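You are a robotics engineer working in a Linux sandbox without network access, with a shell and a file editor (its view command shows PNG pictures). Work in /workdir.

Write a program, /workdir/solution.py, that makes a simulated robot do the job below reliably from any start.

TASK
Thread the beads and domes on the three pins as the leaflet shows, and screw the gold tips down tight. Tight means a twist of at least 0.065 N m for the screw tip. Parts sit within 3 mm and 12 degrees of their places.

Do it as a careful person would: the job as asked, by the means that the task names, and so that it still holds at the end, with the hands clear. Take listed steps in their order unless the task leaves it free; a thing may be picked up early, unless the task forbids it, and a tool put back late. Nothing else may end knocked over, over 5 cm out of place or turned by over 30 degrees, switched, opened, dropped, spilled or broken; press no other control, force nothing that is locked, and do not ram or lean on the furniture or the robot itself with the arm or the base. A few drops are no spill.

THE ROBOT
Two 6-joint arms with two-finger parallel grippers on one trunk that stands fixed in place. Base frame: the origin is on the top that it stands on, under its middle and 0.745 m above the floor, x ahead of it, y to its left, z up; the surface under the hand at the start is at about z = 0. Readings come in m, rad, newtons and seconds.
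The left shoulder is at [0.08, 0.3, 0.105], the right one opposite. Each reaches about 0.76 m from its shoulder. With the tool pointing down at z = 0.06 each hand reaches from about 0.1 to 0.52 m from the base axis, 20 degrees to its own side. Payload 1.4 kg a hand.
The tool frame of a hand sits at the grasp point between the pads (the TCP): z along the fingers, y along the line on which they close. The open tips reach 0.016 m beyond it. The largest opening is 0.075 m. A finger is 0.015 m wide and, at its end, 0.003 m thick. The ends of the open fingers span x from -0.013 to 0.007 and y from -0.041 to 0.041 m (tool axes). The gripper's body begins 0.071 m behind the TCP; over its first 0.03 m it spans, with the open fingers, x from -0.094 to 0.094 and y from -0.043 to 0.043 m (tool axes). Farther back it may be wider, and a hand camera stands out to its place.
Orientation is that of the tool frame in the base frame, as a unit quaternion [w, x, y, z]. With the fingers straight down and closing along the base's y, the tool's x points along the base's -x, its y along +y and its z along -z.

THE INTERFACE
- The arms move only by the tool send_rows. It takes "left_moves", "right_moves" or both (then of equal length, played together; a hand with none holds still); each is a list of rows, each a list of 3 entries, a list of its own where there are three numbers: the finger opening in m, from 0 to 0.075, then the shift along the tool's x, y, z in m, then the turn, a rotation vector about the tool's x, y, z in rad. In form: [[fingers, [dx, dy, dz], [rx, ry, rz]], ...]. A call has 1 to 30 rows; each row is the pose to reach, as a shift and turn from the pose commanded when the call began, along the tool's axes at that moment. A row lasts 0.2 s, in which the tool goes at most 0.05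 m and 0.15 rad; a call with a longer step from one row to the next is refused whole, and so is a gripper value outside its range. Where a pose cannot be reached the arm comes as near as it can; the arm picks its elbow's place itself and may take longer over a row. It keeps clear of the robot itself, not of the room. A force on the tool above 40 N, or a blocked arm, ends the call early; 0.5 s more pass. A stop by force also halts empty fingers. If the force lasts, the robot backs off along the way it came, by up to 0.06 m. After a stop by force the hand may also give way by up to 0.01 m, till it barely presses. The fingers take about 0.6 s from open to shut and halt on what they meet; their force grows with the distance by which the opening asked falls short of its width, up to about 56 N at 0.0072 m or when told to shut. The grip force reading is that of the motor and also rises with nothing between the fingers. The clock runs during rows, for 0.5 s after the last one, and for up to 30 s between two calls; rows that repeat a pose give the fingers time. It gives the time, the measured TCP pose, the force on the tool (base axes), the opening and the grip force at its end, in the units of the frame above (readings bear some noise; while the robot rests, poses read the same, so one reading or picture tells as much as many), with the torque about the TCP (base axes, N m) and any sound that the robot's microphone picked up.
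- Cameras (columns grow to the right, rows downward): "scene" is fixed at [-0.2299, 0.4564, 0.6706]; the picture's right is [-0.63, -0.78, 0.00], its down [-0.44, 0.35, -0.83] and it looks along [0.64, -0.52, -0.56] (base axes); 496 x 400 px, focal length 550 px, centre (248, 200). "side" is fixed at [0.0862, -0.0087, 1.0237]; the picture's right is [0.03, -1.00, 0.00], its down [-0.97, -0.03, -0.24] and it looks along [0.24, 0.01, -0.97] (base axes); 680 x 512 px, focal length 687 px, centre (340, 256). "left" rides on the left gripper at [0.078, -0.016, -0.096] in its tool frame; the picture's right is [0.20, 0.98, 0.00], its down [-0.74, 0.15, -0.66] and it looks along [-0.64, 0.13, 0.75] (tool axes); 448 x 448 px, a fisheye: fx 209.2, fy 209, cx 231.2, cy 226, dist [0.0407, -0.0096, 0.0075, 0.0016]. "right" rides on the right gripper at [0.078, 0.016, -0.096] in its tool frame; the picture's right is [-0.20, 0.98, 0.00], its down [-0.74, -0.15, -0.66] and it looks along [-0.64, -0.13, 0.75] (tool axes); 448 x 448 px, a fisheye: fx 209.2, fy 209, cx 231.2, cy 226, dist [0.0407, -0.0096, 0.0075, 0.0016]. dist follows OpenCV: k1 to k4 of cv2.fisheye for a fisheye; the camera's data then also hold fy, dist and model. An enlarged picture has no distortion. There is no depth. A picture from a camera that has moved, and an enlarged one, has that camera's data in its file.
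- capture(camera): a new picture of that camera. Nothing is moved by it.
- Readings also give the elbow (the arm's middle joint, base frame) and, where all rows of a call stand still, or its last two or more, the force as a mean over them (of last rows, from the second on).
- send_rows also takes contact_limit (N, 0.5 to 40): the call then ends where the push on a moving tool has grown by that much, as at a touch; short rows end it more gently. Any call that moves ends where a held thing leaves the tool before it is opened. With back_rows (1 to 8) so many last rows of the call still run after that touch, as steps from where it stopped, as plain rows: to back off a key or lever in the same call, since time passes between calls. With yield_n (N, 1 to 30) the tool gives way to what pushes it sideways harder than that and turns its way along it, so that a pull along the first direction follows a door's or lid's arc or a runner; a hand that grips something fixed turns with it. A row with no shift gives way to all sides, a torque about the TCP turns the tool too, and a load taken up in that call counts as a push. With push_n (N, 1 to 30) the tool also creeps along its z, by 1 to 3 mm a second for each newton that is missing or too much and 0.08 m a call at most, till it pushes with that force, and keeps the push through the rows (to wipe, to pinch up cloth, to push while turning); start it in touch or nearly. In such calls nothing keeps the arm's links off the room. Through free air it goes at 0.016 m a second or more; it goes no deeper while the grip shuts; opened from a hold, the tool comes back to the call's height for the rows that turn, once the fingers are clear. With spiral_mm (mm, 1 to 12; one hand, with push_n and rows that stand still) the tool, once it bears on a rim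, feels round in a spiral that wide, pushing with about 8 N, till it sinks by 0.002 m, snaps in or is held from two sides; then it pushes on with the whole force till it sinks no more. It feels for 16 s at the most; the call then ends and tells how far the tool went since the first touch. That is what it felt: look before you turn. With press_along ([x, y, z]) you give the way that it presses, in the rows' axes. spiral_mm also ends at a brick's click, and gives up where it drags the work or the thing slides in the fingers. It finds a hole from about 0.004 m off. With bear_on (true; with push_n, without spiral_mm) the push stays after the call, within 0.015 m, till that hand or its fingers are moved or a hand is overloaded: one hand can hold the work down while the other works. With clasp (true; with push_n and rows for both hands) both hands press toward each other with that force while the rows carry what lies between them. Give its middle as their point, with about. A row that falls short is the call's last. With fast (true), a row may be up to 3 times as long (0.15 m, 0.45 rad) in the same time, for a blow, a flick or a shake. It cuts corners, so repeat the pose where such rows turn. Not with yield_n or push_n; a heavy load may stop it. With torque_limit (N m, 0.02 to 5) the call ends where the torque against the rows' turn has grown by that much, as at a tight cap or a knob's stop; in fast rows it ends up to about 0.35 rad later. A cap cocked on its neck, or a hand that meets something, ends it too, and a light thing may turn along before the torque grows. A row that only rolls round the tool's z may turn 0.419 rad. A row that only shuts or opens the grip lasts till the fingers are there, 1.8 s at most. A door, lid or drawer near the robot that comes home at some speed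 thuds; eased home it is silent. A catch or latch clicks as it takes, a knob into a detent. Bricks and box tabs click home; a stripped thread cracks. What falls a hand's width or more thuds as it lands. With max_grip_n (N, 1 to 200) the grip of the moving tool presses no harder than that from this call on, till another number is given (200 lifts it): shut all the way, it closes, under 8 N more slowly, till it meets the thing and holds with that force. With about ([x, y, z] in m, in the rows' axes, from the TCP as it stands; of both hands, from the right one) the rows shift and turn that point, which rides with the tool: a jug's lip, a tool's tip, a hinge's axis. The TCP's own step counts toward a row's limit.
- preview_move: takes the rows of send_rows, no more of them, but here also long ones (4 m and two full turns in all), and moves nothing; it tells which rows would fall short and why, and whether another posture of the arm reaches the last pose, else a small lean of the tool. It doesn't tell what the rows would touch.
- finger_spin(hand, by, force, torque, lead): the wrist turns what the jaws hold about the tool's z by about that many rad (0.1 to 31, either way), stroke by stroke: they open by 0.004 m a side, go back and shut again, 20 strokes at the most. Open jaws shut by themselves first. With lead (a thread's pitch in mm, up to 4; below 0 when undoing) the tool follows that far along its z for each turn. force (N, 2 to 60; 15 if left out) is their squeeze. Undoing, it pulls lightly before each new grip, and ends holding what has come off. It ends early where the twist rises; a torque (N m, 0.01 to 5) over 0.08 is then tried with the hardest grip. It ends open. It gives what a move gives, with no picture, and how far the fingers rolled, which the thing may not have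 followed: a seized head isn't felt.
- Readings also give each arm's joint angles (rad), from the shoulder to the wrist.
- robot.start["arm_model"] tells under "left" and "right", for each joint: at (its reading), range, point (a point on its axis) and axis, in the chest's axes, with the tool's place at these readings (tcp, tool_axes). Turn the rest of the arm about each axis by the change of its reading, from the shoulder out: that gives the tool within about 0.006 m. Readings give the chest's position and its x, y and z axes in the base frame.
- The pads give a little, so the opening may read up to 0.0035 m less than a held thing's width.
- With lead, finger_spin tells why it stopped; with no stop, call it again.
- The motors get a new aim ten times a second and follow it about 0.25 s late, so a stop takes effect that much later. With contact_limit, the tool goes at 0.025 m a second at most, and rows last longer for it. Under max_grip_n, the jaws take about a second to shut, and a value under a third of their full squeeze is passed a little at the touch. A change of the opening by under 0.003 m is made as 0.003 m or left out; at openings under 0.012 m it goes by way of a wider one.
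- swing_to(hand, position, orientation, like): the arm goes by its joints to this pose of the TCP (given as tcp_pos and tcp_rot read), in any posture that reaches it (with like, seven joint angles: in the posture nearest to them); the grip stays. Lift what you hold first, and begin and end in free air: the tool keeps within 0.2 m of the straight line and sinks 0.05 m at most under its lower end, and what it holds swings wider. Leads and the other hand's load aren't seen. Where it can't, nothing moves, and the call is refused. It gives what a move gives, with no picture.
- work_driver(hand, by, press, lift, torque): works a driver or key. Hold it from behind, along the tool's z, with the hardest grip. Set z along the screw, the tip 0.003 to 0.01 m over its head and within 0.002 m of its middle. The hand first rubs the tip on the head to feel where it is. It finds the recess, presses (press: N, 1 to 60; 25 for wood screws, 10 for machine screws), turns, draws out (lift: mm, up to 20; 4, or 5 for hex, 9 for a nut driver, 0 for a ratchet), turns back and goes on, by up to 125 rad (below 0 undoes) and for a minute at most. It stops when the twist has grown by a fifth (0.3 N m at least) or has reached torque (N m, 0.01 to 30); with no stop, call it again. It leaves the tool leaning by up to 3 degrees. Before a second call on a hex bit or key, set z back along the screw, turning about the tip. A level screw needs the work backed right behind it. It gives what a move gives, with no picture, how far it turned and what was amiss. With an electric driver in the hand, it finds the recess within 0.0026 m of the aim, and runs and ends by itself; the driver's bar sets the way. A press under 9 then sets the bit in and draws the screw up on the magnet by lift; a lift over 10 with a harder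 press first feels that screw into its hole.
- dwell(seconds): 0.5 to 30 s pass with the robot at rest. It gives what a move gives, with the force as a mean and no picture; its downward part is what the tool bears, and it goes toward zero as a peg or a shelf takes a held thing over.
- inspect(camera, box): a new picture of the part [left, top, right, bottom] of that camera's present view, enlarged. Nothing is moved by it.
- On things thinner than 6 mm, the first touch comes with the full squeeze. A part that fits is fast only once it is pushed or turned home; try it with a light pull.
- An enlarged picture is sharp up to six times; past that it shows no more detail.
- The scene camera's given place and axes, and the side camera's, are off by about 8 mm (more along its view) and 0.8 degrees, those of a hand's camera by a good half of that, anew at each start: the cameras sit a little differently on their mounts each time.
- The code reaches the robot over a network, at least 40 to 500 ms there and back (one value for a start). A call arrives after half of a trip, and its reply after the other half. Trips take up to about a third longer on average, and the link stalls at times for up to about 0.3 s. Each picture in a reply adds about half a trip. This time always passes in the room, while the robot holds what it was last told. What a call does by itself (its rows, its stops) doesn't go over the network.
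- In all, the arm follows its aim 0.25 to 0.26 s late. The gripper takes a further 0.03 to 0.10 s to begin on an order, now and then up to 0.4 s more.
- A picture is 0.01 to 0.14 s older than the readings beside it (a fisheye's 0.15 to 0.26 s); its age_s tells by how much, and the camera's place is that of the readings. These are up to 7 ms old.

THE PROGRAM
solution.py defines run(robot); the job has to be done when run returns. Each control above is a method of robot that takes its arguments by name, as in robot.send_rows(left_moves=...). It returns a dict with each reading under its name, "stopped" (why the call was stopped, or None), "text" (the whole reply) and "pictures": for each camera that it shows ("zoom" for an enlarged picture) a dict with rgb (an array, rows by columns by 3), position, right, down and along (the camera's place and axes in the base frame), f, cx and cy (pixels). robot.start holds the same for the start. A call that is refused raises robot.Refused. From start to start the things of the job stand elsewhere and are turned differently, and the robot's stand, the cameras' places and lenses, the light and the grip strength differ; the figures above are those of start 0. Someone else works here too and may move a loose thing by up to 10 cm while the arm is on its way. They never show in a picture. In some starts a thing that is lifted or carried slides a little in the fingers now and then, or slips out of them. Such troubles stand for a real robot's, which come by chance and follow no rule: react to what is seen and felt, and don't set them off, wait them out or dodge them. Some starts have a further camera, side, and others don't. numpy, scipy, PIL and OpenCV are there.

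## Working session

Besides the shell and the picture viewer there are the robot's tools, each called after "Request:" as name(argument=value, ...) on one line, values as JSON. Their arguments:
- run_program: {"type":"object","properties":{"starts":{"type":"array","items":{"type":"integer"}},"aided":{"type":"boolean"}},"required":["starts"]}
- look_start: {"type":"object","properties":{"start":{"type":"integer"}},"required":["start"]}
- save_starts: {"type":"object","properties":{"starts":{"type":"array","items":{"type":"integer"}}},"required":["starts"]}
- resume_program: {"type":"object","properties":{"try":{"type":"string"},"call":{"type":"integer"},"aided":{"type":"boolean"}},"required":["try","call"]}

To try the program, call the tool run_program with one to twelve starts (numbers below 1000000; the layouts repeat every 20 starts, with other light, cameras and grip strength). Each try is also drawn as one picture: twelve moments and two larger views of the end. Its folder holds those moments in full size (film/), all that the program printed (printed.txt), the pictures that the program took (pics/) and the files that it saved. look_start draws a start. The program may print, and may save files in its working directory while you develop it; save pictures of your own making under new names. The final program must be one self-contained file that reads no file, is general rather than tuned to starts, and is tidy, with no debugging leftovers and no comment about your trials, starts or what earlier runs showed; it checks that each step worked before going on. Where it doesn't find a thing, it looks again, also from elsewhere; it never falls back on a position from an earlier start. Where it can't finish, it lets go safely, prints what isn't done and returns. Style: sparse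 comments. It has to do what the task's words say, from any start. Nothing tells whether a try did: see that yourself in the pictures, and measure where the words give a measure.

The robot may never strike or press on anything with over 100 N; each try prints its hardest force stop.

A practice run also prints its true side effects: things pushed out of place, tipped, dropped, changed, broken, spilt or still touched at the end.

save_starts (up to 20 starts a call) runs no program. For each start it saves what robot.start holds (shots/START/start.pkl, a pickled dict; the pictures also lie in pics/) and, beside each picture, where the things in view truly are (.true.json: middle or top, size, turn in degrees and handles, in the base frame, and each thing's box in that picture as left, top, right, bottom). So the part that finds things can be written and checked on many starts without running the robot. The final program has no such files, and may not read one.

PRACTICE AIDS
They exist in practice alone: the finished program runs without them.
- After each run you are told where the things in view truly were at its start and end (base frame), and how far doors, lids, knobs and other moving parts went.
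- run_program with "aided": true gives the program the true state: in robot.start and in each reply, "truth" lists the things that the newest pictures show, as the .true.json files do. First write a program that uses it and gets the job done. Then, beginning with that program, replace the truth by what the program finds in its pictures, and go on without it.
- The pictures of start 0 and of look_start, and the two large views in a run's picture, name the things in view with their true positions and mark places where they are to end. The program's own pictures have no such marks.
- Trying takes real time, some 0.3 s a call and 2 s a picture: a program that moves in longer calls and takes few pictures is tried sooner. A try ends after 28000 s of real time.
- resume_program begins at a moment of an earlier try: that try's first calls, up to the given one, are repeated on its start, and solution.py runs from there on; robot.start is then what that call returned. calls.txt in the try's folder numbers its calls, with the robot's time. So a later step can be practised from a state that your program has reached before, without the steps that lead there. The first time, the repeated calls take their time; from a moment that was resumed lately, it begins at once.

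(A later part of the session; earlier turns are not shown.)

```bash
cd /workdir; cat src/a_geo.py src/b_vis.py src/c_find.py
```

```text
from contextlib import suppress

import cv2
import numpy as np
from scipy.optimize import least_squares
from scipy.spatial.transform import Rotation as Rot

MM = 1e-3
UP = np.array([0.0, 0.0, 1.0])

# ---------------------------------------------------------------- the kit
# Kit frame: origin on the table under the middle pin, x away from the robot, y along the bar.
FELT, POST_TOP, BAR_TOP = 10 * MM, 19 * MM, 46 * MM
TRAY = np.array([[-99.75, -269.75], [149.75, -269.75], [149.75, 269.75], [-99.75, 269.75]]) * MM
TRAY_RIM, TRAY_TOP = 6.75 * MM, 9.4 * MM
STAND = np.array([21.9, 69.9, 45]) * MM
PIN_R = 1.5 * MM
PINS = {'left': np.array([0, 45, 94.4]) * MM, 'right': np.array([0, -45, 94.4]) * MM,
        'middle': np.array([0, 0, 136]) * MM}
GEMS = [np.array([0, s * y, 46]) * MM for s in (-1, 1) for y in (12, 19, 26, 33)]
POSTS = [(kind, np.array([x * MM, y * MM, POST_TOP])) for kind, x, y in (
    ('spacer', -50, 115), ('spacer', -50, 160), ('spacer', -50, 205), ('spacer', -50, -115),
    ('red', 10, 115), ('red', 10, 160), ('red', 10, -115), ('yellow', 10, -160), ('pearl', 10, -205),
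    ('green', 80, 125), ('green', 80, -125), ('pink', 80, 190),
    ('tip', 80, -185), ('tip', 80, -230), ('tip', -50, -205))]
NAMES = dict(spacer='spacer', red='red bead', yellow='yellow bead', pearl='pearl', green='green dome', pink='pink dome',
             tip='screw tip')


def ball(r, h):
    a = np.arcsin(h / 2 / r) * np.linspace(-1, 1, 19)
    return np.c_[r * np.cos(a), r * np.sin(a) + h / 2]


def bowl(r, half, middle, h):
    a = np.linspace(np.arcsin(middle / half), 0, 11)
    return np.r_[np.c_[r * np.cos(a), middle - half * np.sin(a)], [[r, h]]]


# Outlines as (radius, height over the part's foot), and the heights between which stones stand out of them.
SHAPES = {k: np.array(v, float) * MM for k, v in dict(
    spacer=[(2.7, 0), (6.55, 1), (6.55, 7), (2.7, 8)], red=ball(9.5, 17.4), yellow=ball(9.5, 17.4),
    pearl=ball(7.5, 13.4), green=bowl(13, 10.6, 9.4, 16), pink=bowl(17, 13.2, 12.1, 19),
    tip=[(5, 0), (6.45, 1.1), (6.72, 11), (5.85, 14.6), (4.15, 18.2), (2.6, 20.4), (1, 22)]).items()}
STONES = {k: np.array(v) * MM for k, v in dict(spacer=(2, 6), red=(7.2, 10.2), yellow=(7.2, 10.2), pearl=(0, 0),
                                               green=(9.5, 15.7), pink=(12, 18.7), tip=(0, 0)).items()}
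RADIUS = {kind: outline[:, 0].max() for kind, outline in SHAPES.items()}
HEIGHT = {kind: outline[:, 1].max() for kind, outline in SHAPES.items()}
HOLE_R, HOLE_BEVEL = 2.0 * MM, 0.6 * MM

# One finger in the tool frame, with y counted from its pad.
FINGERTIP = np.array([(x, y - 0.15, z) for xs, y, z in (
    ((-5.7, 5.7), 0, 16), ((-5.7, 5.7), 3, 16.9), ((-27.5, 5.5), 0.53, -8), ((-27.5, 5.5), 7.6, -8)) for x in xs]) * MM
FINGER = np.r_[FINGERTIP, np.array([(x, y, -45) for y in (0.5, 19) for x in (-62, 10.5)]) * MM]


# ---------------------------------------------------------------- geometry
def unit(v):
    return v / np.linalg.norm(v, axis=-1, keepdims=True)


def rot(w):
    return cv2.Rodrigues(np.asarray(w, float))[0]


def rotvec(R):
    return Rot.from_matrix(R).as_rotvec()


def yaw_of(T):
    return np.arctan2(T[1, 0], T[0, 0])


def pose(R=np.eye(3), t=(0, 0, 0)):
    T = np.eye(4)
    T[:3, :3], T[:3, 3] = R, t
    return T


def inv(T):
    return pose(T[:3, :3].T, -T[:3, :3].T @ T[:3, 3])


def apply(T, P):
    return np.asarray(P) @ T[:3, :3].T + T[:3, 3]


def rings(outline, n=48):
    a = np.linspace(0, 2 * np.pi, n, endpoint=False)
    return np.array([np.c_[r * np.cos(a), r * np.sin(a), np.full(n, z)] for r, z in outline]).reshape(-1, 3)


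# ---------------------------------------------------------------- pictures
class View:
    """One picture: its lens, the camera pose as read, and colour layers."""

    def __init__(self, pic):
        self.f, self.c = pic['f'], np.array([pic['cx'], pic['cy']]) - 0.5
        self.fy = pic.get('fy', self.f)
        self.dist = pic.get('dist') if pic.get('model') == 'fisheye' else None
        axes = np.array([pic['right'], pic['down'], pic['along']], float).T
        self.read = pose(Rot.from_matrix(axes).as_matrix(), pic['position'])
        self.rgb = np.asarray(pic['rgb'], np.float32)
        self.size = np.array(self.rgb.shape[1::-1])

    def project(self, P):
        P = np.asarray(P, float)
        r = np.hypot(P[..., 0], P[..., 1]) + 1e-12
        if self.dist is None:
            k = 1 / np.maximum(P[..., 2], 1e-4)
        else:
            k = self._bend(np.arctan2(r, P[..., 2])) / r
        return self.c + P[..., :2] * k[..., None] * [self.f, self.fy]

    def _bend(self, a):
        k, a2 = self.dist, np.minimum(a * a, 2.0)
        return a * (1 + a2 * (k[0] + a2 * (k[1] + a2 * (k[2] + a2 * k[3]))))

    def ray(self, uv):
        m = (np.asarray(uv, float) - self.c) / [self.f, self.fy]
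        r = np.linalg.norm(m, axis=-1, keepdims=True) + 1e-12
        if self.dist is None:
            return unit(np.concatenate([m, np.ones_like(r)], -1))
        a = np.linspace(0, 1.8, 400)
        a = np.interp(r, self._bend(a), a)
        return np.concatenate([m / r * np.sin(a), np.cos(a)], -1)

    def shows(self, uv, margin=3):
        ok = np.all((uv > margin) & (uv < self.size - 1 - margin), axis=-1)
        if self.dist is not None:
            ok &= np.linalg.norm(uv - self.c, axis=-1) < 1.1 * self.f - margin
        return ok

    def colours(self, uv):
        m = np.asarray(uv, np.float32).reshape(-1, uv.shape[-2], 2)
        out = cv2.remap(self.rgb, m, None, cv2.INTER_LINEAR, borderMode=cv2.BORDER_REPLICATE)
        return out.reshape(uv.shape[:-1] + (3,))


def chroma(rgb):
    v = np.log(rgb + 12)
    return np.stack([v[..., 0] - v[..., 1], v[..., 1] - v[..., 2]], -1)


def vivid(rgb, grey):
    """How far a colour lies from that of the felt, whatever the shade."""
    return np.linalg.norm(chroma(rgb) - grey, axis=-1)


class Edges:
    """Points on a model's edges, with their outward normals in the picture."""

    def __init__(self, view, T):
        self.view, self.T, self.items = view, T, []

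    def line(self, a, b, inside, gap, name):
        a, b = np.array(a, float), np.array(b, float)
        s = np.linspace(0.02, 0.98, 200)[:, None]
        P = a + s * (b - a)
        uv = self.view.project(apply(self.T, P))
        run = np.cumsum(np.r_[0, np.linalg.norm(np.diff(uv, axis=0), axis=1)] * self.view.shows(uv))
        P = P[np.unique(np.floor(run / gap), return_index=True)[1][1:]]
        uv, ahead, within = (self.view.project(apply(self.T, P + 1e-4 * d)) for d in (0, unit(b - a), np.array(inside)))
        n = unit((ahead - uv)[:, ::-1] * [1, -1])
        self.items.append((P, n * -np.sign(np.sum(n * (within - uv), 1))[:, None], name))

    def hull(self, cloud, gap, name, keep=None):
        """The silhouette of a convex cloud of points."""
        Q = apply(self.T, cloud)
        uv = self.view.project(Q)
        if Q[:, 2].min() < 0.02 or not self.view.shows(uv).any():
            return
        i = cv2.convexHull(uv.astype(np.float32), returnPoints=False)[:, 0]
        j = np.roll(i, -1)
        side = np.linalg.norm(uv[j] - uv[i], axis=1) + 1e-9
        run = np.r_[0, np.cumsum(side)]
        at = np.linspace(0, run[-1], max(8, int(run[-1] / gap)), endpoint=False)
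        k = np.searchsorted(run, at, 'right') - 1
        P = cloud[i[k]] + ((at - run[k]) / side[k])[:, None] * (cloud[j[k]] - cloud[i[k]])
        n = ((uv[j] - uv[i]) / side[:, None])[k][:, ::-1] * [1, -1]
        n *= np.sign(np.sum(n * (uv[i[k]] - uv[i].mean(0)), 1))[:, None]
        ok = np.ones(len(P), bool) if keep is None else keep(P)
        self.items.append((P[ok], n[ok], name))

    def arrays(self):
        if not self.items:
            return np.zeros((0, 3)), np.zeros((0, 2)), np.zeros(0, str)
        return (np.concatenate([P for P, _, _ in self.items]), np.concatenate([n for _, n, _ in self.items]),
                np.array([name for P, _, name in self.items for _ in P], str))


def hidden(eye, P, solids):
    """Which points lie behind the stand or behind upright round things (foot, radius, height)."""
    d = eye - P
    lo, hi = np.array([-STAND[0], -STAND[1], 0]) + 0.4 * MM, STAND - 0.4 * MM
    a, b = (lo - P) / (d + 1e-12), (hi - P) / (d + 1e-12)
    out = np.maximum(np.minimum(a, b).max(1), 0) < np.minimum(np.maximum(a, b).min(1), 1)
    flat = np.sum(d[:, :2] ** 2, 1) + 1e-12
    for foot, r, h in solids:
        q = foot - P
        t = np.sum(q[:, :2] * d[:, :2], 1) / flat
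        miss = np.sum((q[:, :2] - t[:, None] * d[:, :2]) ** 2, 1)
        half = np.sqrt(np.maximum((r + MM) ** 2 - miss, 0) / flat)
        z = P[:, 2, None] + d[:, 2, None] * np.c_[t - half, t + half] - foot[2]
        own = (np.hypot(q[:, 0], q[:, 1]) < r + MM) & (np.abs(q[:, 2] + h / 2) < h / 2 + MM)
        out |= (half > 0) & (t > 0) & (t < 1) & (z.max(1) > -MM) & (z.min(1) < h + MM) & ~own
    return out


CLOUDS = {kind: rings(outline) for kind, outline in SHAPES.items()}
PIN_END = rings([(PIN_R, -3 * MM), (PIN_R, -MM), (0.8 * MM, 0)], 16)
GEM_CLOUD = rings([(2.2 * MM, 0), (1.2 * MM, 1.0 * MM)], 12)
POST_CLOUD = rings([(4.5 * MM, FELT - POST_TOP), (4.5 * MM, 0)], 24)


def solid(kind, foot):
    return foot, RADIUS[kind], HEIGHT[kind]


def smooth(kind, z):
    return (z <= STONES[kind][0]) | (z >= STONES[kind][1])


def kit_edges(view, T, kit):
    """The edges of tray, stand, pins and parts that show from this place."""
    e, eye, parts = Edges(view, T), inv(T)[:3, 3], kit.parts()
    gap = 3 if view.dist is not None else 5
    inner = TRAY - np.sign(TRAY - TRAY.mean(0)) * TRAY_RIM
    for i in range(4):
        a, b = (np.r_[inner[k], FELT] for k in (i - 1, i))
        out = np.cross(unit(b - a), UP)
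        e.line(a, b, out, 2 * gap, 'rim')
        if (eye - a) @ out < 0:
            e.line(np.r_[TRAY[i - 1], TRAY_TOP], np.r_[TRAY[i], TRAY_TOP], -out, 2 * gap, 'tray')
    corner = np.array([[-1, -1], [1, -1], [1, 1], [-1, 1]]) * STAND[:2]
    outs = [np.cross(unit(np.r_[corner[i] - corner[i - 1], 0]), UP) for i in range(4)]
    faces = [(eye - np.r_[corner[i], 0]) @ outs[i] > 0 for i in range(4)]
    for i in range(4):
        z = FELT if faces[i] else STAND[2]
        e.line(np.r_[corner[i - 1], z], np.r_[corner[i], z], UP if faces[i] else -outs[i], gap,
               'foot' if faces[i] else 'stand')
        if faces[i] != faces[(i + 1) % 4]:
            along = np.r_[corner[i - 1 if faces[i] else (i + 1) % 4] - corner[i], 0]
            e.line(np.r_[corner[i], FELT], np.r_[corner[i], STAND[2]], unit(along), gap, 'corner')
    for pin in PINS:
        top, seat = kit.top(pin), kit.seat(pin)
        side = unit(np.cross(eye - top, UP))
        if top[2] - seat[2] > 3 * MM:
            for s in (side, -side):
                e.line(seat + MM * UP + PIN_R * s, top - MM * UP + PIN_R * s, -s, gap, 'pin')
            e.hull(PIN_END + top, 2, 'pin', lambda P: P[:, 2] > top[2] - 0.9 * MM)
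    for gem in GEMS:
        e.hull(GEM_CLOUD + gem + kit.slid, gap, 'gem')
    for _, top in POSTS:
        if not any(foot is top for _, foot in parts):
            e.hull(POST_CLOUD + top, gap, 'post')
    for kind, foot in parts:
        if kind != 'pearl':
            e.hull(CLOUDS[kind] + foot, gap, kind, lambda P: (P[:, 2] > foot[2] + 3 * MM) & smooth(kind, P[:, 2] - foot[2]))
    P, n, names = e.arrays()
    ok = view.shows(view.project(apply(T, P))) & (apply(T, P)[:, 2] > 0.02)
    ok &= ~hidden(eye, P, [solid(*p) for p in parts])
    return P[ok], n[ok], names[ok]


def strips(view, uv, n, reach):
    """Colours across each edge, from inside to outside, in half-pixel steps."""
    s = np.arange(-reach, reach + 0.25, 0.5)
    line = uv[:, None] + s[:, None] * n[:, None]
    t = (n[:, ::-1] * [1, -1])[:, None]
    return s, sum(view.colours(line + k * t) for k in (-1, 0, 1)) / 3


def step(v, w=3):
    out = np.zeros_like(v)
    out[:, w:-w] = v[:, :-2 * w] - v[:, 2 * w:]
    return out


def contrast(rgb, grey, names):
    """How well each place along the strips looks like the model's edge."""
    v = vivid(rgb, grey)
    gem = names == 'gem'
    v[gem] = chroma(rgb[gem])[..., 0]
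    return step(np.sqrt(np.maximum(v, 0) + 0.1))


def crossing(s, rgb, k, w=4):
    """Where the colour is half way between those on both sides of index k."""
    k = np.clip(k, w, len(s) - 1 - w)
    win = rgb[np.arange(len(k))[:, None], k[:, None] + np.arange(-w, w + 1)]
    d = win[:, 0] - win[:, -1]
    a = np.clip(np.einsum('nkc,nc->nk', win - win[:, -1:], d) / (np.sum(d * d, 1)[:, None] + 1e-6), 0, 1)
    return s[k] + (a.sum(1) - 0.5 - w) * 0.5, np.linalg.norm(d, axis=1)


def jacobian(view, T, P, n, pivot):
    """Change along the normals for a turn about pivot and a shift, both in the model's axes."""
    Q = apply(T, P)
    base = view.project(Q)
    g = np.stack([np.sum((view.project(Q + 1e-5 * T[:3, i]) - base) * n, 1) for i in range(3)], 1) / 1e-5
    return np.c_[np.cross(P - pivot, g), g]


def nudge(T, x, pivot):
    R = rot(x[:3])
    return T @ pose(R, pivot - R @ pivot + x[3:])


def offset(T0, T, pivot):
    D = inv(T0) @ T
    return np.r_[rotvec(D[:3, :3]), apply(D, pivot) - pivot]


def slide(view, T, edges, grey, reach):
    """Turn the camera by up to reach pixels so that the model's edges lie best on the picture's."""
    P, n, names = edges(T)
    if len(P) < 10:
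        return T
    pitch = max(1, int(reach / 14))
    v = np.sqrt(vivid(cv2.GaussianBlur(view.rgb, (0, 0), 0.6 * pitch), grey) + 0.1).astype(np.float32)
    uv, g = view.project(apply(T, P)), np.arange(-reach, reach + 1, pitch)
    shifts = np.stack(np.meshgrid(g, g), -1).reshape(-1, 2)
    inner, outer = (cv2.remap(v, (uv + shifts[:, None] + k * (0.8 + 0.7 * pitch) * n).astype(np.float32), None,
                              cv2.INTER_LINEAR, borderMode=cv2.BORDER_REPLICATE) for k in (-1, 1))
    best = shifts[np.argmax(np.clip(inner - outer, -0.15, 0.15).mean(1))]
    a, b = view.ray(uv), view.ray(uv + best)
    return pose(Rot.align_vectors(b, a)[0].as_matrix()) @ T


class Fit:
    """A model's pose in the camera, fitted to the picture's edges from a first guess.

    sigma is the doubt about its turn and shift; play lets what is above the stand slide along the slot.
    """

    def __init__(self, view, T, edges, grey, pivot, sigma, reaches, prior=None, score=contrast, floor=0.035, play=1e-9):
        prior, sigma = T if prior is None else prior, np.r_[sigma, play]
        self.T, self.slid, self.share, self.count = T, 0.0, 0.0, 0
        for reach in reaches:
            P, n, names = edges(self.T)
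            if len(P) < 8:
                return
            loose = P[:, 2] > STAND[2] + 0.5 * MM
            P[loose, 1] += self.slid
            s, rgb = strips(view, view.project(apply(self.T, P)), n, reach + 3)
            c = score(rgb, grey, names)
            peak = np.where((c >= np.roll(c, 1, 1)) & (c > np.roll(c, -1, 1)) & (c > floor), np.minimum(c, 6 * floor) + 0.1 * c, 0)
            J, x0, x = jacobian(view, self.T, P, n, pivot), np.r_[offset(prior, self.T, pivot), self.slid], np.zeros(7)
            J = np.c_[J, J[:, 4] * loose]
            for width in np.geomspace(reach, max(0.7, reach / 3), 5):
                near = peak * np.exp(-0.5 * ((s - (J @ x)[:, None]) / width) ** 2)
                k = near.argmax(1)
                at, jump = crossing(s, rgb, k)
                seen = (near.max(1) > 0) & (np.abs(at - s[k]) < 1.5)
                for _ in range(2):
                    w = seen * np.minimum(jump / 25, 1) / (1 + ((at - J @ x) / (0.7 * width)) ** 2) ** 2
                    H = J.T @ (J * w[:, None]) + np.diag(1 / np.square(sigma))
                    x = np.linalg.solve(H, J.T @ (w * at) - x0 / np.square(sigma))
            self.T, self.slid = nudge(self.T, x[:6], pivot), self.slid + x[6]
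            self.P, self.n, self.names, self.miss = P, n, names, at - J @ x
            self.hit = seen & (np.abs(self.miss) < 1.0)
            self.share, self.count = self.hit.mean(), int(self.hit.sum())


# ---------------------------------------------------------------- finding things
HUES = {'red': (1.05, -0.16), 'pink': (1.04, -0.57), 'green': (-0.75, 0.33), 'yellow': (0.25, 1.15)}


def fingers(opening, shape=FINGERTIP):
    return [(shape + [0, opening / 2, 0]) * [1, s, 1] for s in (-1, 1)]


def shade(rgb):
    return -np.log(rgb.max(-1) + 12)


def darkness(rgb, grey, names):
    return step(shade(rgb))


def tint(rgb):
    return np.concatenate([chroma(rgb), 0.5 * shade(rgb)[..., None]], -1)


def any_change(rgb, grey, names):
    score = np.linalg.norm(step(tint(rgb)), axis=-1)
    score[names == 'hole'] = 0.5 * step(shade(rgb[names == 'hole']))
    return score


def changes(view, T, edges, shifts, layer, wide):
    """For each shift of a model in the camera's axes, how much a layer of the picture changes across its edges."""
    P, n, _ = edges(T)
    uv, v = view.project(apply(T, P) + shifts[:, None]), layer(cv2.GaussianBlur(view.rgb, (0, 0), 0.5 * wide))
    inner, outer = (cv2.remap(v, (uv + k * wide * n).astype(np.float32), None, cv2.INTER_LINEAR,
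                              borderMode=cv2.BORDER_REPLICATE) for k in (-1, 1))
    return inner - outer


def find_fingers(view, T, opening):
    """The tool's pose in its own camera, from the outline of the fingertips."""
    def edges(T):
        e = Edges(view, T)
        for cloud in fingers(opening):
            e.hull(cloud, 3, 'finger', lambda P: P[:, 2] > cloud[:, 2].min() + MM)
        return e.arrays()

    g = np.arange(-18, 18.1, 1.2) * MM
    shifts = np.stack(np.meshgrid(g, g, g[::2]), -1).reshape(-1, 3)
    best = shifts[np.tanh(2 * changes(view, T, edges, shifts, shade, view.f / 140)).mean(1).argmax()]
    return Fit(view, pose(t=best) @ T, edges, None, inv(T)[:3, 3], [0.004] * 3 + [0.02] * 3, (6, 4, 2, 2), T,
               darkness, 0.08)


def find_held(view, mount, opening, kind, held, reach):
    """A held part's pose in the camera, up to reach from its last pose in the tool."""
    h = HEIGHT[kind]
    bore, lip = rings([(HOLE_R, h - HOLE_BEVEL)]), rings([(HOLE_R + HOLE_BEVEL, h)])

    def edges(T):
        e, eye = Edges(view, T), inv(T)[:3, 3]

        def through(ring):
            return lambda P: np.linalg.norm((P + (eye - P) * (ring[0, 2] - P[:, 2:]) / (eye[2] - P[:, 2:]))[:, :2], axis=1) < ring[0, 0]

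        e.hull(CLOUDS[kind], 3, kind, lambda P: smooth(kind, P[:, 2]))
        if kind not in ('tip', 'spacer'):
            e.hull(bore, 2, 'hole', through(lip))
            e.hull(lip, 2, 'hole', through(bore))
        P, n, names = e.arrays()
        sight = apply(inv(mount) @ T, P + np.arange(0, 24 * MM, 2 * MM)[:, None, None] * unit(eye - P))
        x, y, z = sight.transpose(2, 0, 1)
        ok = ~np.any((np.abs(y) > opening / 2 - 0.7 * MM) & (x < 6.5 * MM) & (z < 17.5 * MM), 0)
        ok &= view.shows(view.project(apply(T, P)))
        return P[ok], n[ok], names[ok]

    T = mount @ held
    g = np.arange(-reach, reach + 0.1 * MM, 0.25 * MM)
    sight, across = unit(T[:3, 3]), mount[:3, 1]
    shifts = (g[:, None, None] * unit(np.cross(sight, across)) + np.arange(-4, 5)[:, None] * 0.25 * MM * across).reshape(-1, 3)
    change = np.linalg.norm(changes(view, T, edges, shifts, tint, max(1.2, view.f / 500)), axis=-1)
    best = shifts[np.tanh(5 * change).mean(1).argmax()]
    give = 0.3 * MM + np.linalg.norm(best)
    return Fit(view, pose(t=best) @ T, edges, None, UP * h / 2, [0.02, 0.05, 1e-4] + [give] * 3, (4, 3, 2), T,
               any_change, 0.03)


def median_grey(view):
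    uv = np.stack(np.meshgrid(*(np.arange(0, n, 4) for n in view.size)), -1).reshape(-1, 2)
    return np.median(chroma(view.colours(uv[view.shows(uv)][None])[0]), 0)


def spots(view, grey, kind):
    near = np.linalg.norm(chroma(cv2.GaussianBlur(view.rgb, (0, 0), 0.7)) - grey - HUES[kind], axis=-1) < 0.3
    _, _, stats, centres = cv2.connectedComponentsWithStats(near.astype(np.uint8))
    return centres[1:][stats[1:, cv2.CC_STAT_AREA] >= 8]


def kit_guesses(view, grey, parts, count=4):
    """Likely poses of the kit in the camera, from the pattern of its coloured parts."""
    marks = []
    for kind, foot in parts:
        uv = spots(view, grey, kind) if kind in HUES else []
        if len(uv):
            middle, rays = foot + UP * HEIGHT[kind] / 2, view.ray(uv)
            d = rays @ view.read[:3, :3].T
            ground = view.read[:3, 3] + d * ((middle[2] - view.read[2, 3]) / np.minimum(d[:, 2], -0.05))[:, None]
            marks.append((middle, rays, ground))
    if len(marks) < 3:
        return
    ranked = []
    for yaw in np.radians(np.arange(-180, 180, 4)):
        R = rot(UP * yaw)
        origins = [ground - R @ middle for middle, _, ground in marks]
        every = np.concatenate(origins)
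        gaps = [np.linalg.norm(every[:, None] - o, axis=-1) for o in origins]
        weights = np.array([np.exp(-0.5 * (g.min(1) / 0.03) ** 2) for g in gaps])
        k = weights.sum(0).argmax()
        ranked.append((weights[:, k], pose(R, every[k]), [rays[g[k].argmin()] for g, (_, rays, _) in zip(gaps, marks)]))
    P = np.array([middle for middle, _, _ in marks])
    for weights, K, rays in sorted(ranked, key=lambda r: -r[0].sum())[:count]:
        T = inv(view.read) @ K
        eye, used = inv(T)[:3, 3], weights > 0.02

        def misses(x):
            return np.r_[(unit(apply(nudge(T, x, eye), P)) - rays)[used].ravel() / 0.008, x / [0.06, 0.06, 0.2, 0.05, 0.05, 0.015]]

        yield nudge(T, least_squares(misses, np.zeros(6), loss='soft_l1').x, eye)


def fit_kit(view, T, edges, grey, doubt):
    T = slide(view, T, edges, grey, int(doubt * view.f))
    return Fit(view, T, edges, grey, inv(T)[:3, 3], [doubt] * 3 + [doubt / 5] * 3, (10, 6, 3, 2), play=0.3 * MM)


def find_kit(view, edges, grey, parts, guesses=()):
    """The kit anywhere in the view, or None."""
    fits = [fit_kit(view, T, edges, grey, 0.08) for T in (*guesses, *kit_guesses(view, grey, parts))]
    return max((f for f in fits if f.share > 0.5 and f.count > 100), key=lambda f: f.count, default=None)
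```

```bash
cd /workdir; cat dev/mk.sh dev/base.py dev/log.py dev/all.py dev/few.py dev/beads.py dev/sub.py dev/show.py dev/t20.py dev/t27.py dev/t30.py; ls runs | tail -30
```

```text
#!/bin/sh
cd /workdir; cat src/[a-z]_*.py dev/base.py $(for f in "$@"; do echo dev/$f.py; done) > solution.py; python3 -c "exec(open('solution.py').read())" && echo built


# ======== dev only
import pickle, time, os, traceback
np.set_printoptions(precision=2,suppress=True,linewidth=200)
LOG=[]; FITS=[]
class Rec:
    def __init__(s,robot): s.r=robot; s.start=robot.start; s.last=robot.start; s.Refused=robot.Refused; LOG.append(('start',{},s.strip(robot.start),None))
    def strip(s,r):
        d=dict(r); d['pictures']={c:{k:v for k,v in p.items() if k!='rgb'} for c,p in r.get('pictures',{}).items()}; return d
    def __getattr__(s,n):
        def f(**k):
            r=getattr(s.r,n)(**k); LOG.append((n,k,s.strip(r),[x.name for x in traceback.extract_stack()[-9:-1]]))
            if 'left_tcp_pos' in r: s.last=r
            return r
        return f
def save(): pickle.dump(LOG,open('log.pkl','wb')); pickle.dump(FITS,open('fits.pkl','wb'))
_fi=Fit.__init__
def _fit(s,view,T,*a,**k):
    _fi(s,view,T,*a,**k); FITS.append(dict(call=len(LOG)-1,T0=T,by=[x.name for x in traceback.extract_stack()[-5:-1]],**s.__dict__))
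Fit.__init__=_fit
def say(*a):
    open('notes.txt','a').write(' '.join(str(x) for x in (len(LOG)-1,'t=%.0f'%next((l[2]['time_s'] for l in LOG[::-1] if 'time_s' in l[2]),0))+a)+'\n')
def fq(): return '%.2f/%d'%(FITS[-1]['share'],FITS[-1]['count'])
def mm(v): return '['+' '.join('%.1f'%x for x in np.asarray(v)*1e3)+']'
def heldinfo(h):
    k,T=h.held; return '%s %s w %.1f'%(mm(apply(T,UP*GRIP_AT[k])-PINCH),mm(np.degrees(np.arcsin(T[:2,2]))/1e3),h.width*1e3)
def truth(): return next((l[2]['truth'] for l in LOG[::-1] if l[2].get('truth')),[])
def tru(zmin=0.085):
    return ' '.join('%s%s y%d t%d'%(t['name'][:6],t['centre'],t['yaw'],t['tilt']) for t in truth() if 'yaw' in t and (t['centre'][2]>zmin or t['name']=='lumba bar'))
def head(h): T=h.tool(); return np.arctan2(-T[1,0],-T[0,0])
def wrap(cls,name,after):
    f=getattr(cls,name)
    def g(s,*a,**k):
        r=f(s,*a,**k); after(s,r,*a,**k); return r
    setattr(cls,name,g)
_look=Hand.look
def look(s,*a,**k):
    p=s.pinch()
    try: return _look(s,*a,**k)
    finally:
        d=s.pinch()-p; FITS[-1].update(tool=s.tool(),held=s.held,kslid=s.kit.slid.copy(),K=s.kit.T,side=s.side,mount=s.mount,width=s.width,waiting=list(s.kit.waiting),stacks={k:list(v) for k,v in s.kit.stacks.items()})
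        if np.linalg.norm(d)>6*MM or FITS[-1]['share']<0.6: say('  ! look jump',mm(d),fq())
Hand.look=look
_ch=Hand.check_held
def check_held(s,*a,**k):
    b=heldinfo(s); T0=s.held[1]
    try: _ch(s,*a,**k)
    finally:
        FITS[-1].update(held0=T0,held=s.held,mount=s.mount,width=s.width)
        if not a or np.abs(s.held[1]-T0)[:3,3].max()>0.5*MM or FITS[-1]['share']<0.7: say('  held',b,'->',heldinfo(s),fq())
Hand.check_held=check_held
wrap(Hand,'sees',lambda s,r,kind,foot: say('  sees',kind,r,fq(),mm(offset(s.expected(),FITS[-1]['T'],foot)[3:])))
wrap(Hand,'shift',lambda s,r,by,tol: say('  shift',mm(rot(-UP*head(s))@by)))
wrap(Hand,'calibrate',lambda s,r: say('calib',s.side,fq()))
wrap(Hand,'survey',lambda s,r: say('survey',s.side,r,s.kit.T is not None and mm(s.kit.T[:2,3])))
wrap(Job,'choose',lambda s,p,*a: say('PLAN',*a,p.hand.side,mm(p.part[1]),'tilt %.2f'%p.tilt,'slid %.1f'%(s.kit.slid[1]*1e3)))
wrap(Job,'gap',lambda s,g,h,pin: say('  gap',mm(rot(-UP*head(h))@g),'lean',mm(np.degrees(h.part()[:2,2])/1e3),'%.2f/%d'%(FITS[-2]['share'],FITS[-2]['count']),fq()))
def _note(s,r,reply):
    t=[l for l in reply.get('text','').split('\n') if not l.startswith(('left_','right_','chest','time_s','left joints','right joints'))]
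    if t and LOG[-1][0]!='start': say('  TEXT',' | '.join(t)[:300])
wrap(Arm,'note',_note)
def _tr(s,*a): Exception.__init__(s,*a); 'torque' in str(a) or say('TROUBLE',*a)
Trouble.__init__=_tr
wrap(Job,'step',lambda *a: save())
wrap(Kit,'put',lambda s,*a: say('KIT PUT',mm(s.T[:2,3]),'%.1f'%np.degrees(yaw_of(s.T))))
_run=run
def run(robot):
    global LEAFLET
    rb=Rec(robot); LEAFLET=STEPS
    try: _run(rb)
    except Exception: say(traceback.format_exc()[-900:]); print('CRASH')
    save()
STEPS=LEAFLET
STEPS=[('spacer','left'),('pearl','middle'),('pink','middle')]
STEPS=[s for s in LEAFLET if s[0]!='tip']
def sub(f,*pairs):
    s=open(f).read()
    for a,b in pairs:
        assert a in s,a
        s=s.replace(a,b)
    open(f,'w').write(s)
exec(open('/workdir/dev/lib.py').read())
# show.py run ncols width calls... : pictures at or just before these calls with their fits
run=sys.argv[1]; L,F,PM=openrun(run); n,w=int(sys.argv[2]),int(sys.argv[3]); ims=[]
for a in sys.argv[4:]:
    raw=a.endswith('r'); c=max(i for i in PM if i<=int(a.rstrip('r'))); v=View(load(PM[c])); k=w/v.size[0]
    im=cv2.resize(v.rgb[:,:,::-1].astype(np.uint8),None,fx=k,fy=k,interpolation=cv2.INTER_CUBIC)
    for f in F:
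        if f['call']==c and 'P' in f and not raw:
            for u,h in zip(v.project(apply(f['T'],f['P'])),f['hit']): cv2.circle(im,tuple(int(x) for x in ((u+0.5)*k-0.5)*16),int(10*k),(0,255,0) if h else (255,0,255),-1,cv2.LINE_AA,4)
    ims.append(label(im,c))
tile(ims,n,'/workdir/viz/a.png')
exec(open('/workdir/dev/lib.py').read())
run=sys.argv[1]; hand=sys.argv[2]; L,F,PM=openrun(run); C=Chain(L[0][2],hand)
for i in range(int(sys.argv[3]),int(sys.argv[4])):
    n,k,r,st=L[i]; s='%d %s %s'%(i,n[:4],[x for x in st if x not in('g','follow','drive','send','look','picture','snap','run','step','<module>','_run_code','_run_module_code','run_path')])
    if 'time_s' in r: s+=' t%.0f rows %d q %s w %.1f F %.0f tq %s %s'%(r['time_s'],len(k.get(hand+'_moves',[])),np.array(r[hand+'_joint angles'])[TURNING],r[hand+'_grip_width']*1e3,r[hand+'_finger_force'],r[hand+'_wrist_torque'],(r['stopped'] or '')[11:60])
    else:
        s+=' '+' '.join('%s%s y%d t%d'%(t['name'][:5],t['centre'],t['yaw'],t['tilt']) for t in r.get('truth',[]) if 'yaw' in t and (t['centre'][2]>0.09 or t['name']=='lumba bar'))
        for f in F:
            if f['call']==i and 'tool' in f: s+=' pinch %s'%(apply(f['tool'],PINCH)*1e3)+' tilt %.2f'%np.arccos(-f['tool'][2,2])
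    print(s)
exec(open('/workdir/dev/lib.py').read())
for run in sorted(glob.glob('runs/%s_start*'%sys.argv[1])):
    L,F,PM=openrun(run); last=L[0][2]; tot=0; o=''; tq=[]
    for n,k,r,st in L[1:]:
        if 'torque_limit' in k:
            h='left' if 'left_moves' in k else 'right'; d=r[h+'_joint angles'][6]-last[h+'_joint angles'][6]; tot+=d
            if r['stopped']: o+=' %.1f(+%.2f tq %.2f F%.0f)'%(tot,d,np.median(tq)-r[h+'_wrist_torque'][2],r[h+'_finger_force'])
            else: tq.append(r[h+'_wrist_torque'][2])
        if 'pick' in st and tot: print(run[-8:],len(tq),o); tot=0; o=''; tq=[]
        if 'time_s' in r: last=r
    if tot: print(run[-8:],len(tq),o)
exec(open('/workdir/dev/lib.py').read())
for run in sorted(glob.glob('runs/%s_start*'%sys.argv[1])):
    L,F,PM=openrun(run); last=L[0][2]; tot=0; rows=[]; tips=[]
    def yaw(i,step,p):
        for j in range(i,len(L) if step>0 else 0,step):
            c=[t for t in L[j][2].get('truth',[]) if t['name']=='screw tip' and np.linalg.norm(np.array(t['centre'])-p)<0.025] if L[j][0] in('capture','inspect') else []
            if c: return c[0]['yaw']
    for i,(n,k,r,st) in enumerate(L):
        if i and 'pick' in st and rows: tips.append(rows); rows=[]; tot=0
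        if 'torque_limit' in k:
            h='left' if 'left_moves' in k else 'right'; d=abs(r[h+'_joint angles'][6]-last[h+'_joint angles'][6]); tot+=d; p=np.array(r[h+'_tcp_pos'])
            a,b=yaw(i,-1,p),yaw(i,1,p)
            if b is None: continue
            dy=np.radians((a-b+90)%360-90)
            rows.append((tot,(rows[-1][1] if rows else 0)+dy,r[h+'_wrist_torque'][2],bool(r['stopped'])))
        if 'time_s' in r: last=r
    if rows: tips.append(rows)
    for rows in tips: print(run[-3:],'free %.2f'%np.median([r[2] for r in rows[:10]]),' '.join('%.1f/%.2f(%.2f%s)'%(a,b,c,'S'*d) for a,b,c,d in rows if a>37)[:170])
014_start0
015_start0
016_start0
017_start0
018_start10
018_start7
019_start0
019_start1
019_start10
019_start11
019_start2
019_start3
019_start4
019_start5
019_start6
019_start7
019_start8
019_start9
020_start132
020_start133
020_start134
020_start135
020_start136
020_start137
020_start138
020_start139
020_start140
020_start141
020_start144
020_start151
```

```bash
cd /workdir; python3 dev/t27.py 020; grep -h -E "TROUBLE|False|out of reach" runs/020_start*/notes.txt | cut -c1-170 | head -50
```

```text
start132 13  38.4(+2.83 tq 0.12 F32) 38.6(+0.25 tq 0.24 F33)
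start132 14  38.6(+0.31 tq 0.27 F33) 38.7(+0.15 tq 0.26 F32)
start132 14  38.9(+0.55 tq 0.22 F32) 39.1(+0.15 tq 0.25 F32)
start133 14  39.0(+0.48 tq 0.17 F33) 39.5(+0.57 tq 0.17 F34)
start133 14  39.3(+1.00 tq 0.22 F31) 39.5(+0.15 tq 0.21 F32)
start133 14  39.4(+0.92 tq 0.15 F34) 40.5(+1.06 tq 0.20 F31)
start134 14  38.9(+0.45 tq 0.15 F33) 39.4(+0.48 tq 0.19 F35)
start134 14  39.3(+0.95 tq 0.28 F33) 39.4(+0.12 tq 0.24 F33)
start134 14  39.3(+0.78 tq 0.30 F34) 40.2(+0.90 tq 0.28 F32)
start135 14  38.7(+0.24 tq 0.26 F34) 39.0(+0.25 tq 0.29 F34)
start135 14  38.8(+0.41 tq 0.21 F33) 39.3(+0.47 tq 0.25 F32)
start135 14  39.0(+0.48 tq 0.25 F33) 39.4(+0.40 tq 0.25 F32)
start136 14  38.7(+0.32 tq 0.17 F32) 39.1(+0.36 tq 0.23 F33)
start136 14  38.7(+0.39 tq 0.20 F32) 38.9(+0.19 tq 0.24 F33)
start136 15  38.9(+0.62 tq 0.17 F33) 39.2(+0.29 tq 0.23 F32)
start137 15  -38.7(+-0.28 tq 0.30 F40) -38.8(+-0.16 tq 0.25 F40) -39.0(+-0.19 tq 0.23 F40)
start138 14  38.9(+0.46 tq 0.22 F36) 39.0(+0.17 tq 0.22 F38)
start138 14  38.6(+0.27 tq 0.21 F40) 38.8(+0.21 tq 0.17 F39)
start138 14  39.6(+1.05 tq 0.18 F38) 39.7(+0.11 tq 0.17 F38)
start139 14  38.4(+0.27 tq 0.21 F39) 38.7(+0.25 tq 0.23 F37)
start139 19  44.7(+0.10 tq 0.17 F37) 44.7(+0.03 tq 0.22 F40)
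start139 32 
start140 14  38.7(+0.26 tq 0.24 F33) 38.9(+0.15 tq 0.24 F31)
start140 14  39.2(+0.77 tq 0.24 F33) 39.4(+0.22 tq 0.28 F34)
start140 16  39.7(+1.99 tq 0.20 F30) 39.8(+0.11 tq 0.28 F32)
start141 14  38.6(+0.23 tq 0.27 F40) 38.8(+0.18 tq 0.25 F37)
start141 14  38.5(+0.13 tq 0.27 F40) 38.6(+0.13 tq 0.25 F39)
start141 18  39.1(+0.31 tq 0.20 F38) 39.3(+0.13 tq 0.28 F39)
start144 14  39.0(+0.66 tq 0.23 F34) 39.3(+0.30 tq 0.26 F33)
start144 14  38.4(+0.23 tq 0.24 F30) 38.6(+0.18 tq 0.27 F33)
start144 14  39.4(+1.03 tq 0.23 F34) 39.5(+0.16 tq 0.24 F32)
start151 14  39.1(+0.71 tq 0.23 F34) 40.0(+0.92 tq 0.20 F32)
start151 14  38.5(+0.23 tq 0.23 F34) 38.8(+0.30 tq 0.24 F33)
start151 14  38.9(+0.59 tq 0.21 F34) 39.1(+0.20 tq 0.20 F32)
444 t=866   sees pearl False 0.37/34 [0.0 -0.2 -0.1]
372 t=762   TEXT right hand out of reach, approached as far as the arm can: row 3 (row 3: joint 4 at its end (1 is at the shoulder); short by 0.004 m and 0.0 rad)
432 t=842   sees pearl False 0.42/39 [0.1 -0.2 -0.1]
447 t=865 TROUBLE the pearl is not seen in the right hand
419 t=814   sees pearl False 0.46/46 [0.1 0.0 0.0]
443 t=984   sees pearl False 0.42/42 [0.1 0.0 -0.0]
274 t=474   TEXT left hand out of reach, approached as far as the arm can: row 1 (row 1: joint 4, 6 at its end (1 is at the shoulder); short by 0.004 m and 0.052 rad)
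278 t=478   TEXT left hand out of reach, approached as far as the arm can: row 1 (row 1: joint 4, 6 at its end (1 is at the shoulder); short by 0.006 m and 0.035 rad)
283 t=483   TEXT left hand out of reach, approached as far as the arm can: row 1 (row 1: joint 4, 6 at its end (1 is at the shoulder); short by 0.003 m and 0.017 rad)
284 t=484   TEXT left hand out of reach, approached as far as the arm can: row 1 (row 1: joint 4, 6 at its end (1 is at the shoulder); short by 0.004 m and 0.017 rad)
302 t=502   TEXT left hand out of reach, approached as far as the arm can: row 1 (row 1: joint 6 at its end (1 is at the shoulder); short by 0.005 m and 0.14 rad)
304 t=510   TEXT left hand out of reach, approached as far as the arm can: row 10 (row 10: joint 6 at its end (1 is at the shoulder); short by 0.001 m and 0.087 rad)
307 t=516   TEXT left hand out of reach, approached as far as the arm can: row 10 (row 10: joint 4, 6 at its end (1 is at the shoulder); short by 0.002 m and 0.122 rad)
308 t=517   TEXT left hand out of reach, approached as far as the arm can: row 1 (row 1: joint 4, 6 at its end (1 is at the shoulder); short by 0.002 m and 0.105 rad)
314 t=522 TROUBLE the left hand does not settle on its aim
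315 t=524   TEXT left hand out of reach, approached as far as the arm can: row 1 (row 1: joint 4, 6 at its end (1 is at the shoulder); short by 0.012 m and 0.035 rad)
315 t=524 TROUBLE the left arm cannot reach that high
316 t=524 TROUBLE the left arm cannot reach that high
437 t=838   sees pearl False 0.24/22 [-0.1 -0.1 -0.1]
410 t=811   TEXT right hand out of reach, approached as far as the arm can: row 1 (row 1: joint 4 at its end (1 is at the shoulder); short by 0.005 m and 0.07 rad)
478 t=898   sees pearl False 0.48/46 [0.0 -0.1 -0.3]
637 t=1140   TEXT right hand out of reach, approached as far as the arm can: row 17 (row 17: joint 4 at its end (1 is at the shoulder); short by 0.002 m and 0.052 rad)
771 t=1486 TROUBLE the tip on the middle pin does not get tight
779 t=1505   TEXT right hand out of reach, approached as far as the arm can: row 19 (row 19: joint 4 at its end (1 is at the shoulder); short by 0.01 m and 0.087 rad)
782 t=1507 TROUBLE the right hand does not settle on its aim
790 t=1528   TEXT right hand out of reach, approached as far as the arm can: row 20 (row 20: joint 4 at its end (1 is at the shoulder); short by 0.01 m and 0.122 rad)
809 t=1548 TROUBLE the right hand does not settle on its aim
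817 t=1570   TEXT right hand out of reach, approached as far as the arm can: row 20 (row 20: joint 4 at its end (1 is at the shoulder); short by 0.011 m and 0.122 rad)
836 t=1590 TROUBLE the right hand does not settle on its aim
844 t=1612   TEXT right hand out of reach, approached as far as the arm can: row 20 (row 20: joint 4 at its end (1 is at the shoulder); short by 0.009 m and 0.122 rad)
847 t=1614 TROUBLE the right hand does not settle on its aim
```

```bash
cd /workdir; cat dev/lib.py; cat dev/t18.py; grep -n -E "PLAN|TROUBLE" runs/020_start137/notes.txt runs/020_start139/notes.txt | cut -c1-170
```

```text
import sys,json,glob,pickle,os
import numpy as np, cv2
np.set_printoptions(precision=2,suppress=True,linewidth=220)
for f in sorted(glob.glob('/workdir/src/[a-z]_*.py')): exec(open(f).read())
def load(f):
    p=json.load(open(f[:-4]+'.json')); p['rgb']=cv2.imread(f)[:,:,::-1]; return p
def draw(view,fit,k=2,T=None):
    im=cv2.resize(view.rgb[:,:,::-1].astype(np.uint8),None,fx=k,fy=k,interpolation=cv2.INTER_CUBIC)
    if hasattr(fit,'P'):
        uv=view.project(apply(fit.T,fit.P))
        for u,h in zip(uv,fit.hit): cv2.circle(im,tuple(int(x) for x in ((u+0.5)*k-0.5)*16),int(8*k),(0,255,0) if h else (255,0,255),-1,cv2.LINE_AA,4)
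    return im
def tile(ims,n,out):
    ims=list(ims); H=max(i.shape[0] for i in ims);W=max(i.shape[1] for i in ims); ims=[np.pad(i,((0,H-i.shape[0]),(0,W-i.shape[1]),(0,0))) for i in ims]
    while len(ims)%n: ims.append(ims[0]*0)
    cv2.imwrite(out,np.vstack([np.hstack(ims[i:i+n]) for i in range(0,len(ims),n)]))
def label(im,t): cv2.putText(im,str(t),(3,14),0,0.45,(0,255,255),1); return im
def quat2R(q): return Rot.from_quat([q[1],q[2],q[3],q[0]]).as_matrix()
def picfile(run,i):
    g=glob.glob(f'{run}/pics/{i:03d}_*.png'); return g[0] if g else None
def greyof(v,T):
    g=np.array([[x,y,FELT] for x in np.linspace(-.09,.14,12) for y in np.linspace(-.26,.26,24)]); uv=v.project(apply(T,g)); uv=uv[v.shows(uv)]
    return np.median(chroma(v.colours(uv[None])[0]),0)
def picmap(run,L):
    fs=sorted([f for f in glob.glob(f'{run}/pics/*.png') if not os.path.basename(f).startswith('000_')],key=lambda f:int(os.path.basename(f).split('_')[0]))
    idx=[i for i,l in enumerate(L) if i>0 and l[0] in('capture','inspect')]
    return dict(zip(idx,fs))
def openrun(run):
    L=pickle.load(open(run+'/log.pkl','rb')); F=pickle.load(open(run+'/fits.pkl','rb')); return L,F,picmap(run,L)
class O:
    def __init__(s,d): s.__dict__.update(d)
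__name__='x'
exec(open('/workdir/dev/t8.py').read())
import time
class R: pass
for s in [int(a) for a in sys.argv[1:]] or range(20):
    r=R(); r.start=pickle.load(open(f'shots/{s}/start.pkl','rb')); j=Job(r); j.kit.T=kit_truth(s)[0]; j.park=lambda h:None; out=[]; t0=time.time(); last={}
    for kind,pin in LEAFLET:
        try: p=j.plan(kind,pin)
        except Trouble as t: out.append(str(t)); break
        h=p.hand; foot=p.part[1]; top=j.kit.top(pin); h.width=h.opening=2*RADIUS[kind]
        A=tool_pose(foot+UP*(GRIP_AT[kind]+0.03),p.take,p.tilt); B=tool_pose(top+UP*(GRIP_AT[kind]+0.02),p.put,p.tilt)
        j.kit.remove(p.part); h.held=kind,inv(A)@pose(t=foot+UP*0.03); w=h.route(A,B); h.held=None
        path=[T for a,b in zip([A]+w,w) for T in between(a,b,0.03)]
        cam=min(np.linalg.norm(apply(j.kit.T@T,CAMERA)[:2]-h.chain.points[0][:2]) for T in path); sl=min(h.chain.slack(j.kit.T@T) for T in path)
        o='%s%d'%(h.side[0],[i for i,q in enumerate(POSTS) if q is p.part][0])
        if p.tilt>(0.31 if kind=='tip' else 0.41): o+=' t%.2f'%p.tilt
        if abs(p.take-h.bearing(foot))>0.01: o+=' h%.2f'%(p.take-h.bearing(foot))
        if abs(p.put-h.bearing(top))>0.01: o+=' p%.2f'%(p.put-h.bearing(top))
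        if kind=='tip': o+=' [%.1f %.1f]'%(p.first-p.put,p.last-p.put)
        up=apply(w[0],PINCH)[2]-apply(B,PINCH)[2]
        if up>0.005: o+=' ^%d'%(up*1e3)
        if cam<0.1: o+=' CAM%d'%(cam*1e3)
        if sl<0.08: o+=' SL%.2f'%sl
        out.append(o); j.kit.stacks[pin].append(kind)
    print(s,j.kit.T[:2,3],'%.0fs'%(time.time()-t0),' | '.join(out),flush=True)
runs/020_start137/notes.txt:6:10 t=16 PLAN spacer left left [-50.0 115.0 19.0] tilt 0.40 slid -0.0
runs/020_start137/notes.txt:12:29 t=39 PLAN spacer right left [-50.0 -115.0 19.0] tilt 0.40 slid 0.0
runs/020_start137/notes.txt:24:59 t=70 PLAN red right left [10.0 -115.0 19.0] tilt 0.40 slid 0.0
runs/020_start137/notes.txt:35:87 t=100 PLAN red left left [10.0 115.0 19.0] tilt 0.40 slid 0.1
runs/020_start137/notes.txt:41:106 t=123 PLAN green left left [80.0 125.0 19.0] tilt 0.40 slid 0.1
runs/020_start137/notes.txt:47:125 t=145 PLAN green right left [80.0 -125.0 19.0] tilt 0.40 slid 0.1
runs/020_start137/notes.txt:58:152 t=174 PLAN tip right left [-50.0 -205.0 19.0] tilt 0.30 slid 0.3
runs/020_start137/notes.txt:82:314 t=522 TROUBLE the left hand does not settle on its aim
runs/020_start137/notes.txt:84:315 t=524 TROUBLE the left arm cannot reach that high
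runs/020_start137/notes.txt:85:316 t=524 TROUBLE the left arm cannot reach that high
runs/020_start139/notes.txt:6:10 t=16 PLAN spacer left left [-50.0 115.0 19.0] tilt 0.40 slid -0.1
runs/020_start139/notes.txt:14:34 t=47 PLAN spacer right right [-50.0 -115.0 19.0] tilt 0.40 slid -0.1
runs/020_start139/notes.txt:22:56 t=73 PLAN red right right [10.0 -115.0 19.0] tilt 0.40 slid -0.1
runs/020_start139/notes.txt:30:79 t=102 PLAN red left left [10.0 115.0 19.0] tilt 0.40 slid -0.0
runs/020_start139/notes.txt:37:100 t=128 PLAN green left left [80.0 125.0 19.0] tilt 0.40 slid -0.1
runs/020_start139/notes.txt:47:131 t=168 PLAN green right right [80.0 -125.0 19.0] tilt 0.40 slid -0.3
runs/020_start139/notes.txt:56:157 t=198 PLAN tip right right [-50.0 -205.0 19.0] tilt 0.30 slid -0.4
runs/020_start139/notes.txt:65:259 t=465 PLAN tip left right [80.0 -185.0 19.0] tilt 0.30 slid -0.5
runs/020_start139/notes.txt:83:424 t=830 PLAN spacer middle left [-50.0 160.0 19.0] tilt 0.40 slid -1.0
runs/020_start139/notes.txt:89:445 t=859 PLAN yellow middle right [10.0 -160.0 19.0] tilt 0.40 slid -0.2
runs/020_start139/notes.txt:99:475 t=894 PLAN pearl middle right [10.0 -205.0 19.0] tilt 0.40 slid -0.6
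runs/020_start139/notes.txt:112:509 t=938 PLAN red middle left [10.0 160.0 19.0] tilt 0.40 slid -0.3
runs/020_start139/notes.txt:121:534 t=967 PLAN spacer middle left [-50.0 205.0 19.0] tilt 0.40 slid -0.2
runs/020_start139/notes.txt:131:562 t=1001 PLAN pink middle left [80.0 190.0 19.0] tilt 0.40 slid -0.3
runs/020_start139/notes.txt:141:588 t=1035 PLAN tip middle right [80.0 -230.0 19.0] tilt 0.30 slid -0.3
runs/020_start139/notes.txt:151:771 t=1486 TROUBLE the tip on the middle pin does not get tight
runs/020_start139/notes.txt:155:782 t=1507 TROUBLE the right hand does not settle on its aim
runs/020_start139/notes.txt:162:809 t=1548 TROUBLE the right hand does not settle on its aim
runs/020_start139/notes.txt:168:836 t=1590 TROUBLE the right hand does not settle on its aim
runs/020_start139/notes.txt:172:847 t=1614 TROUBLE the right hand does not settle on its aim
```

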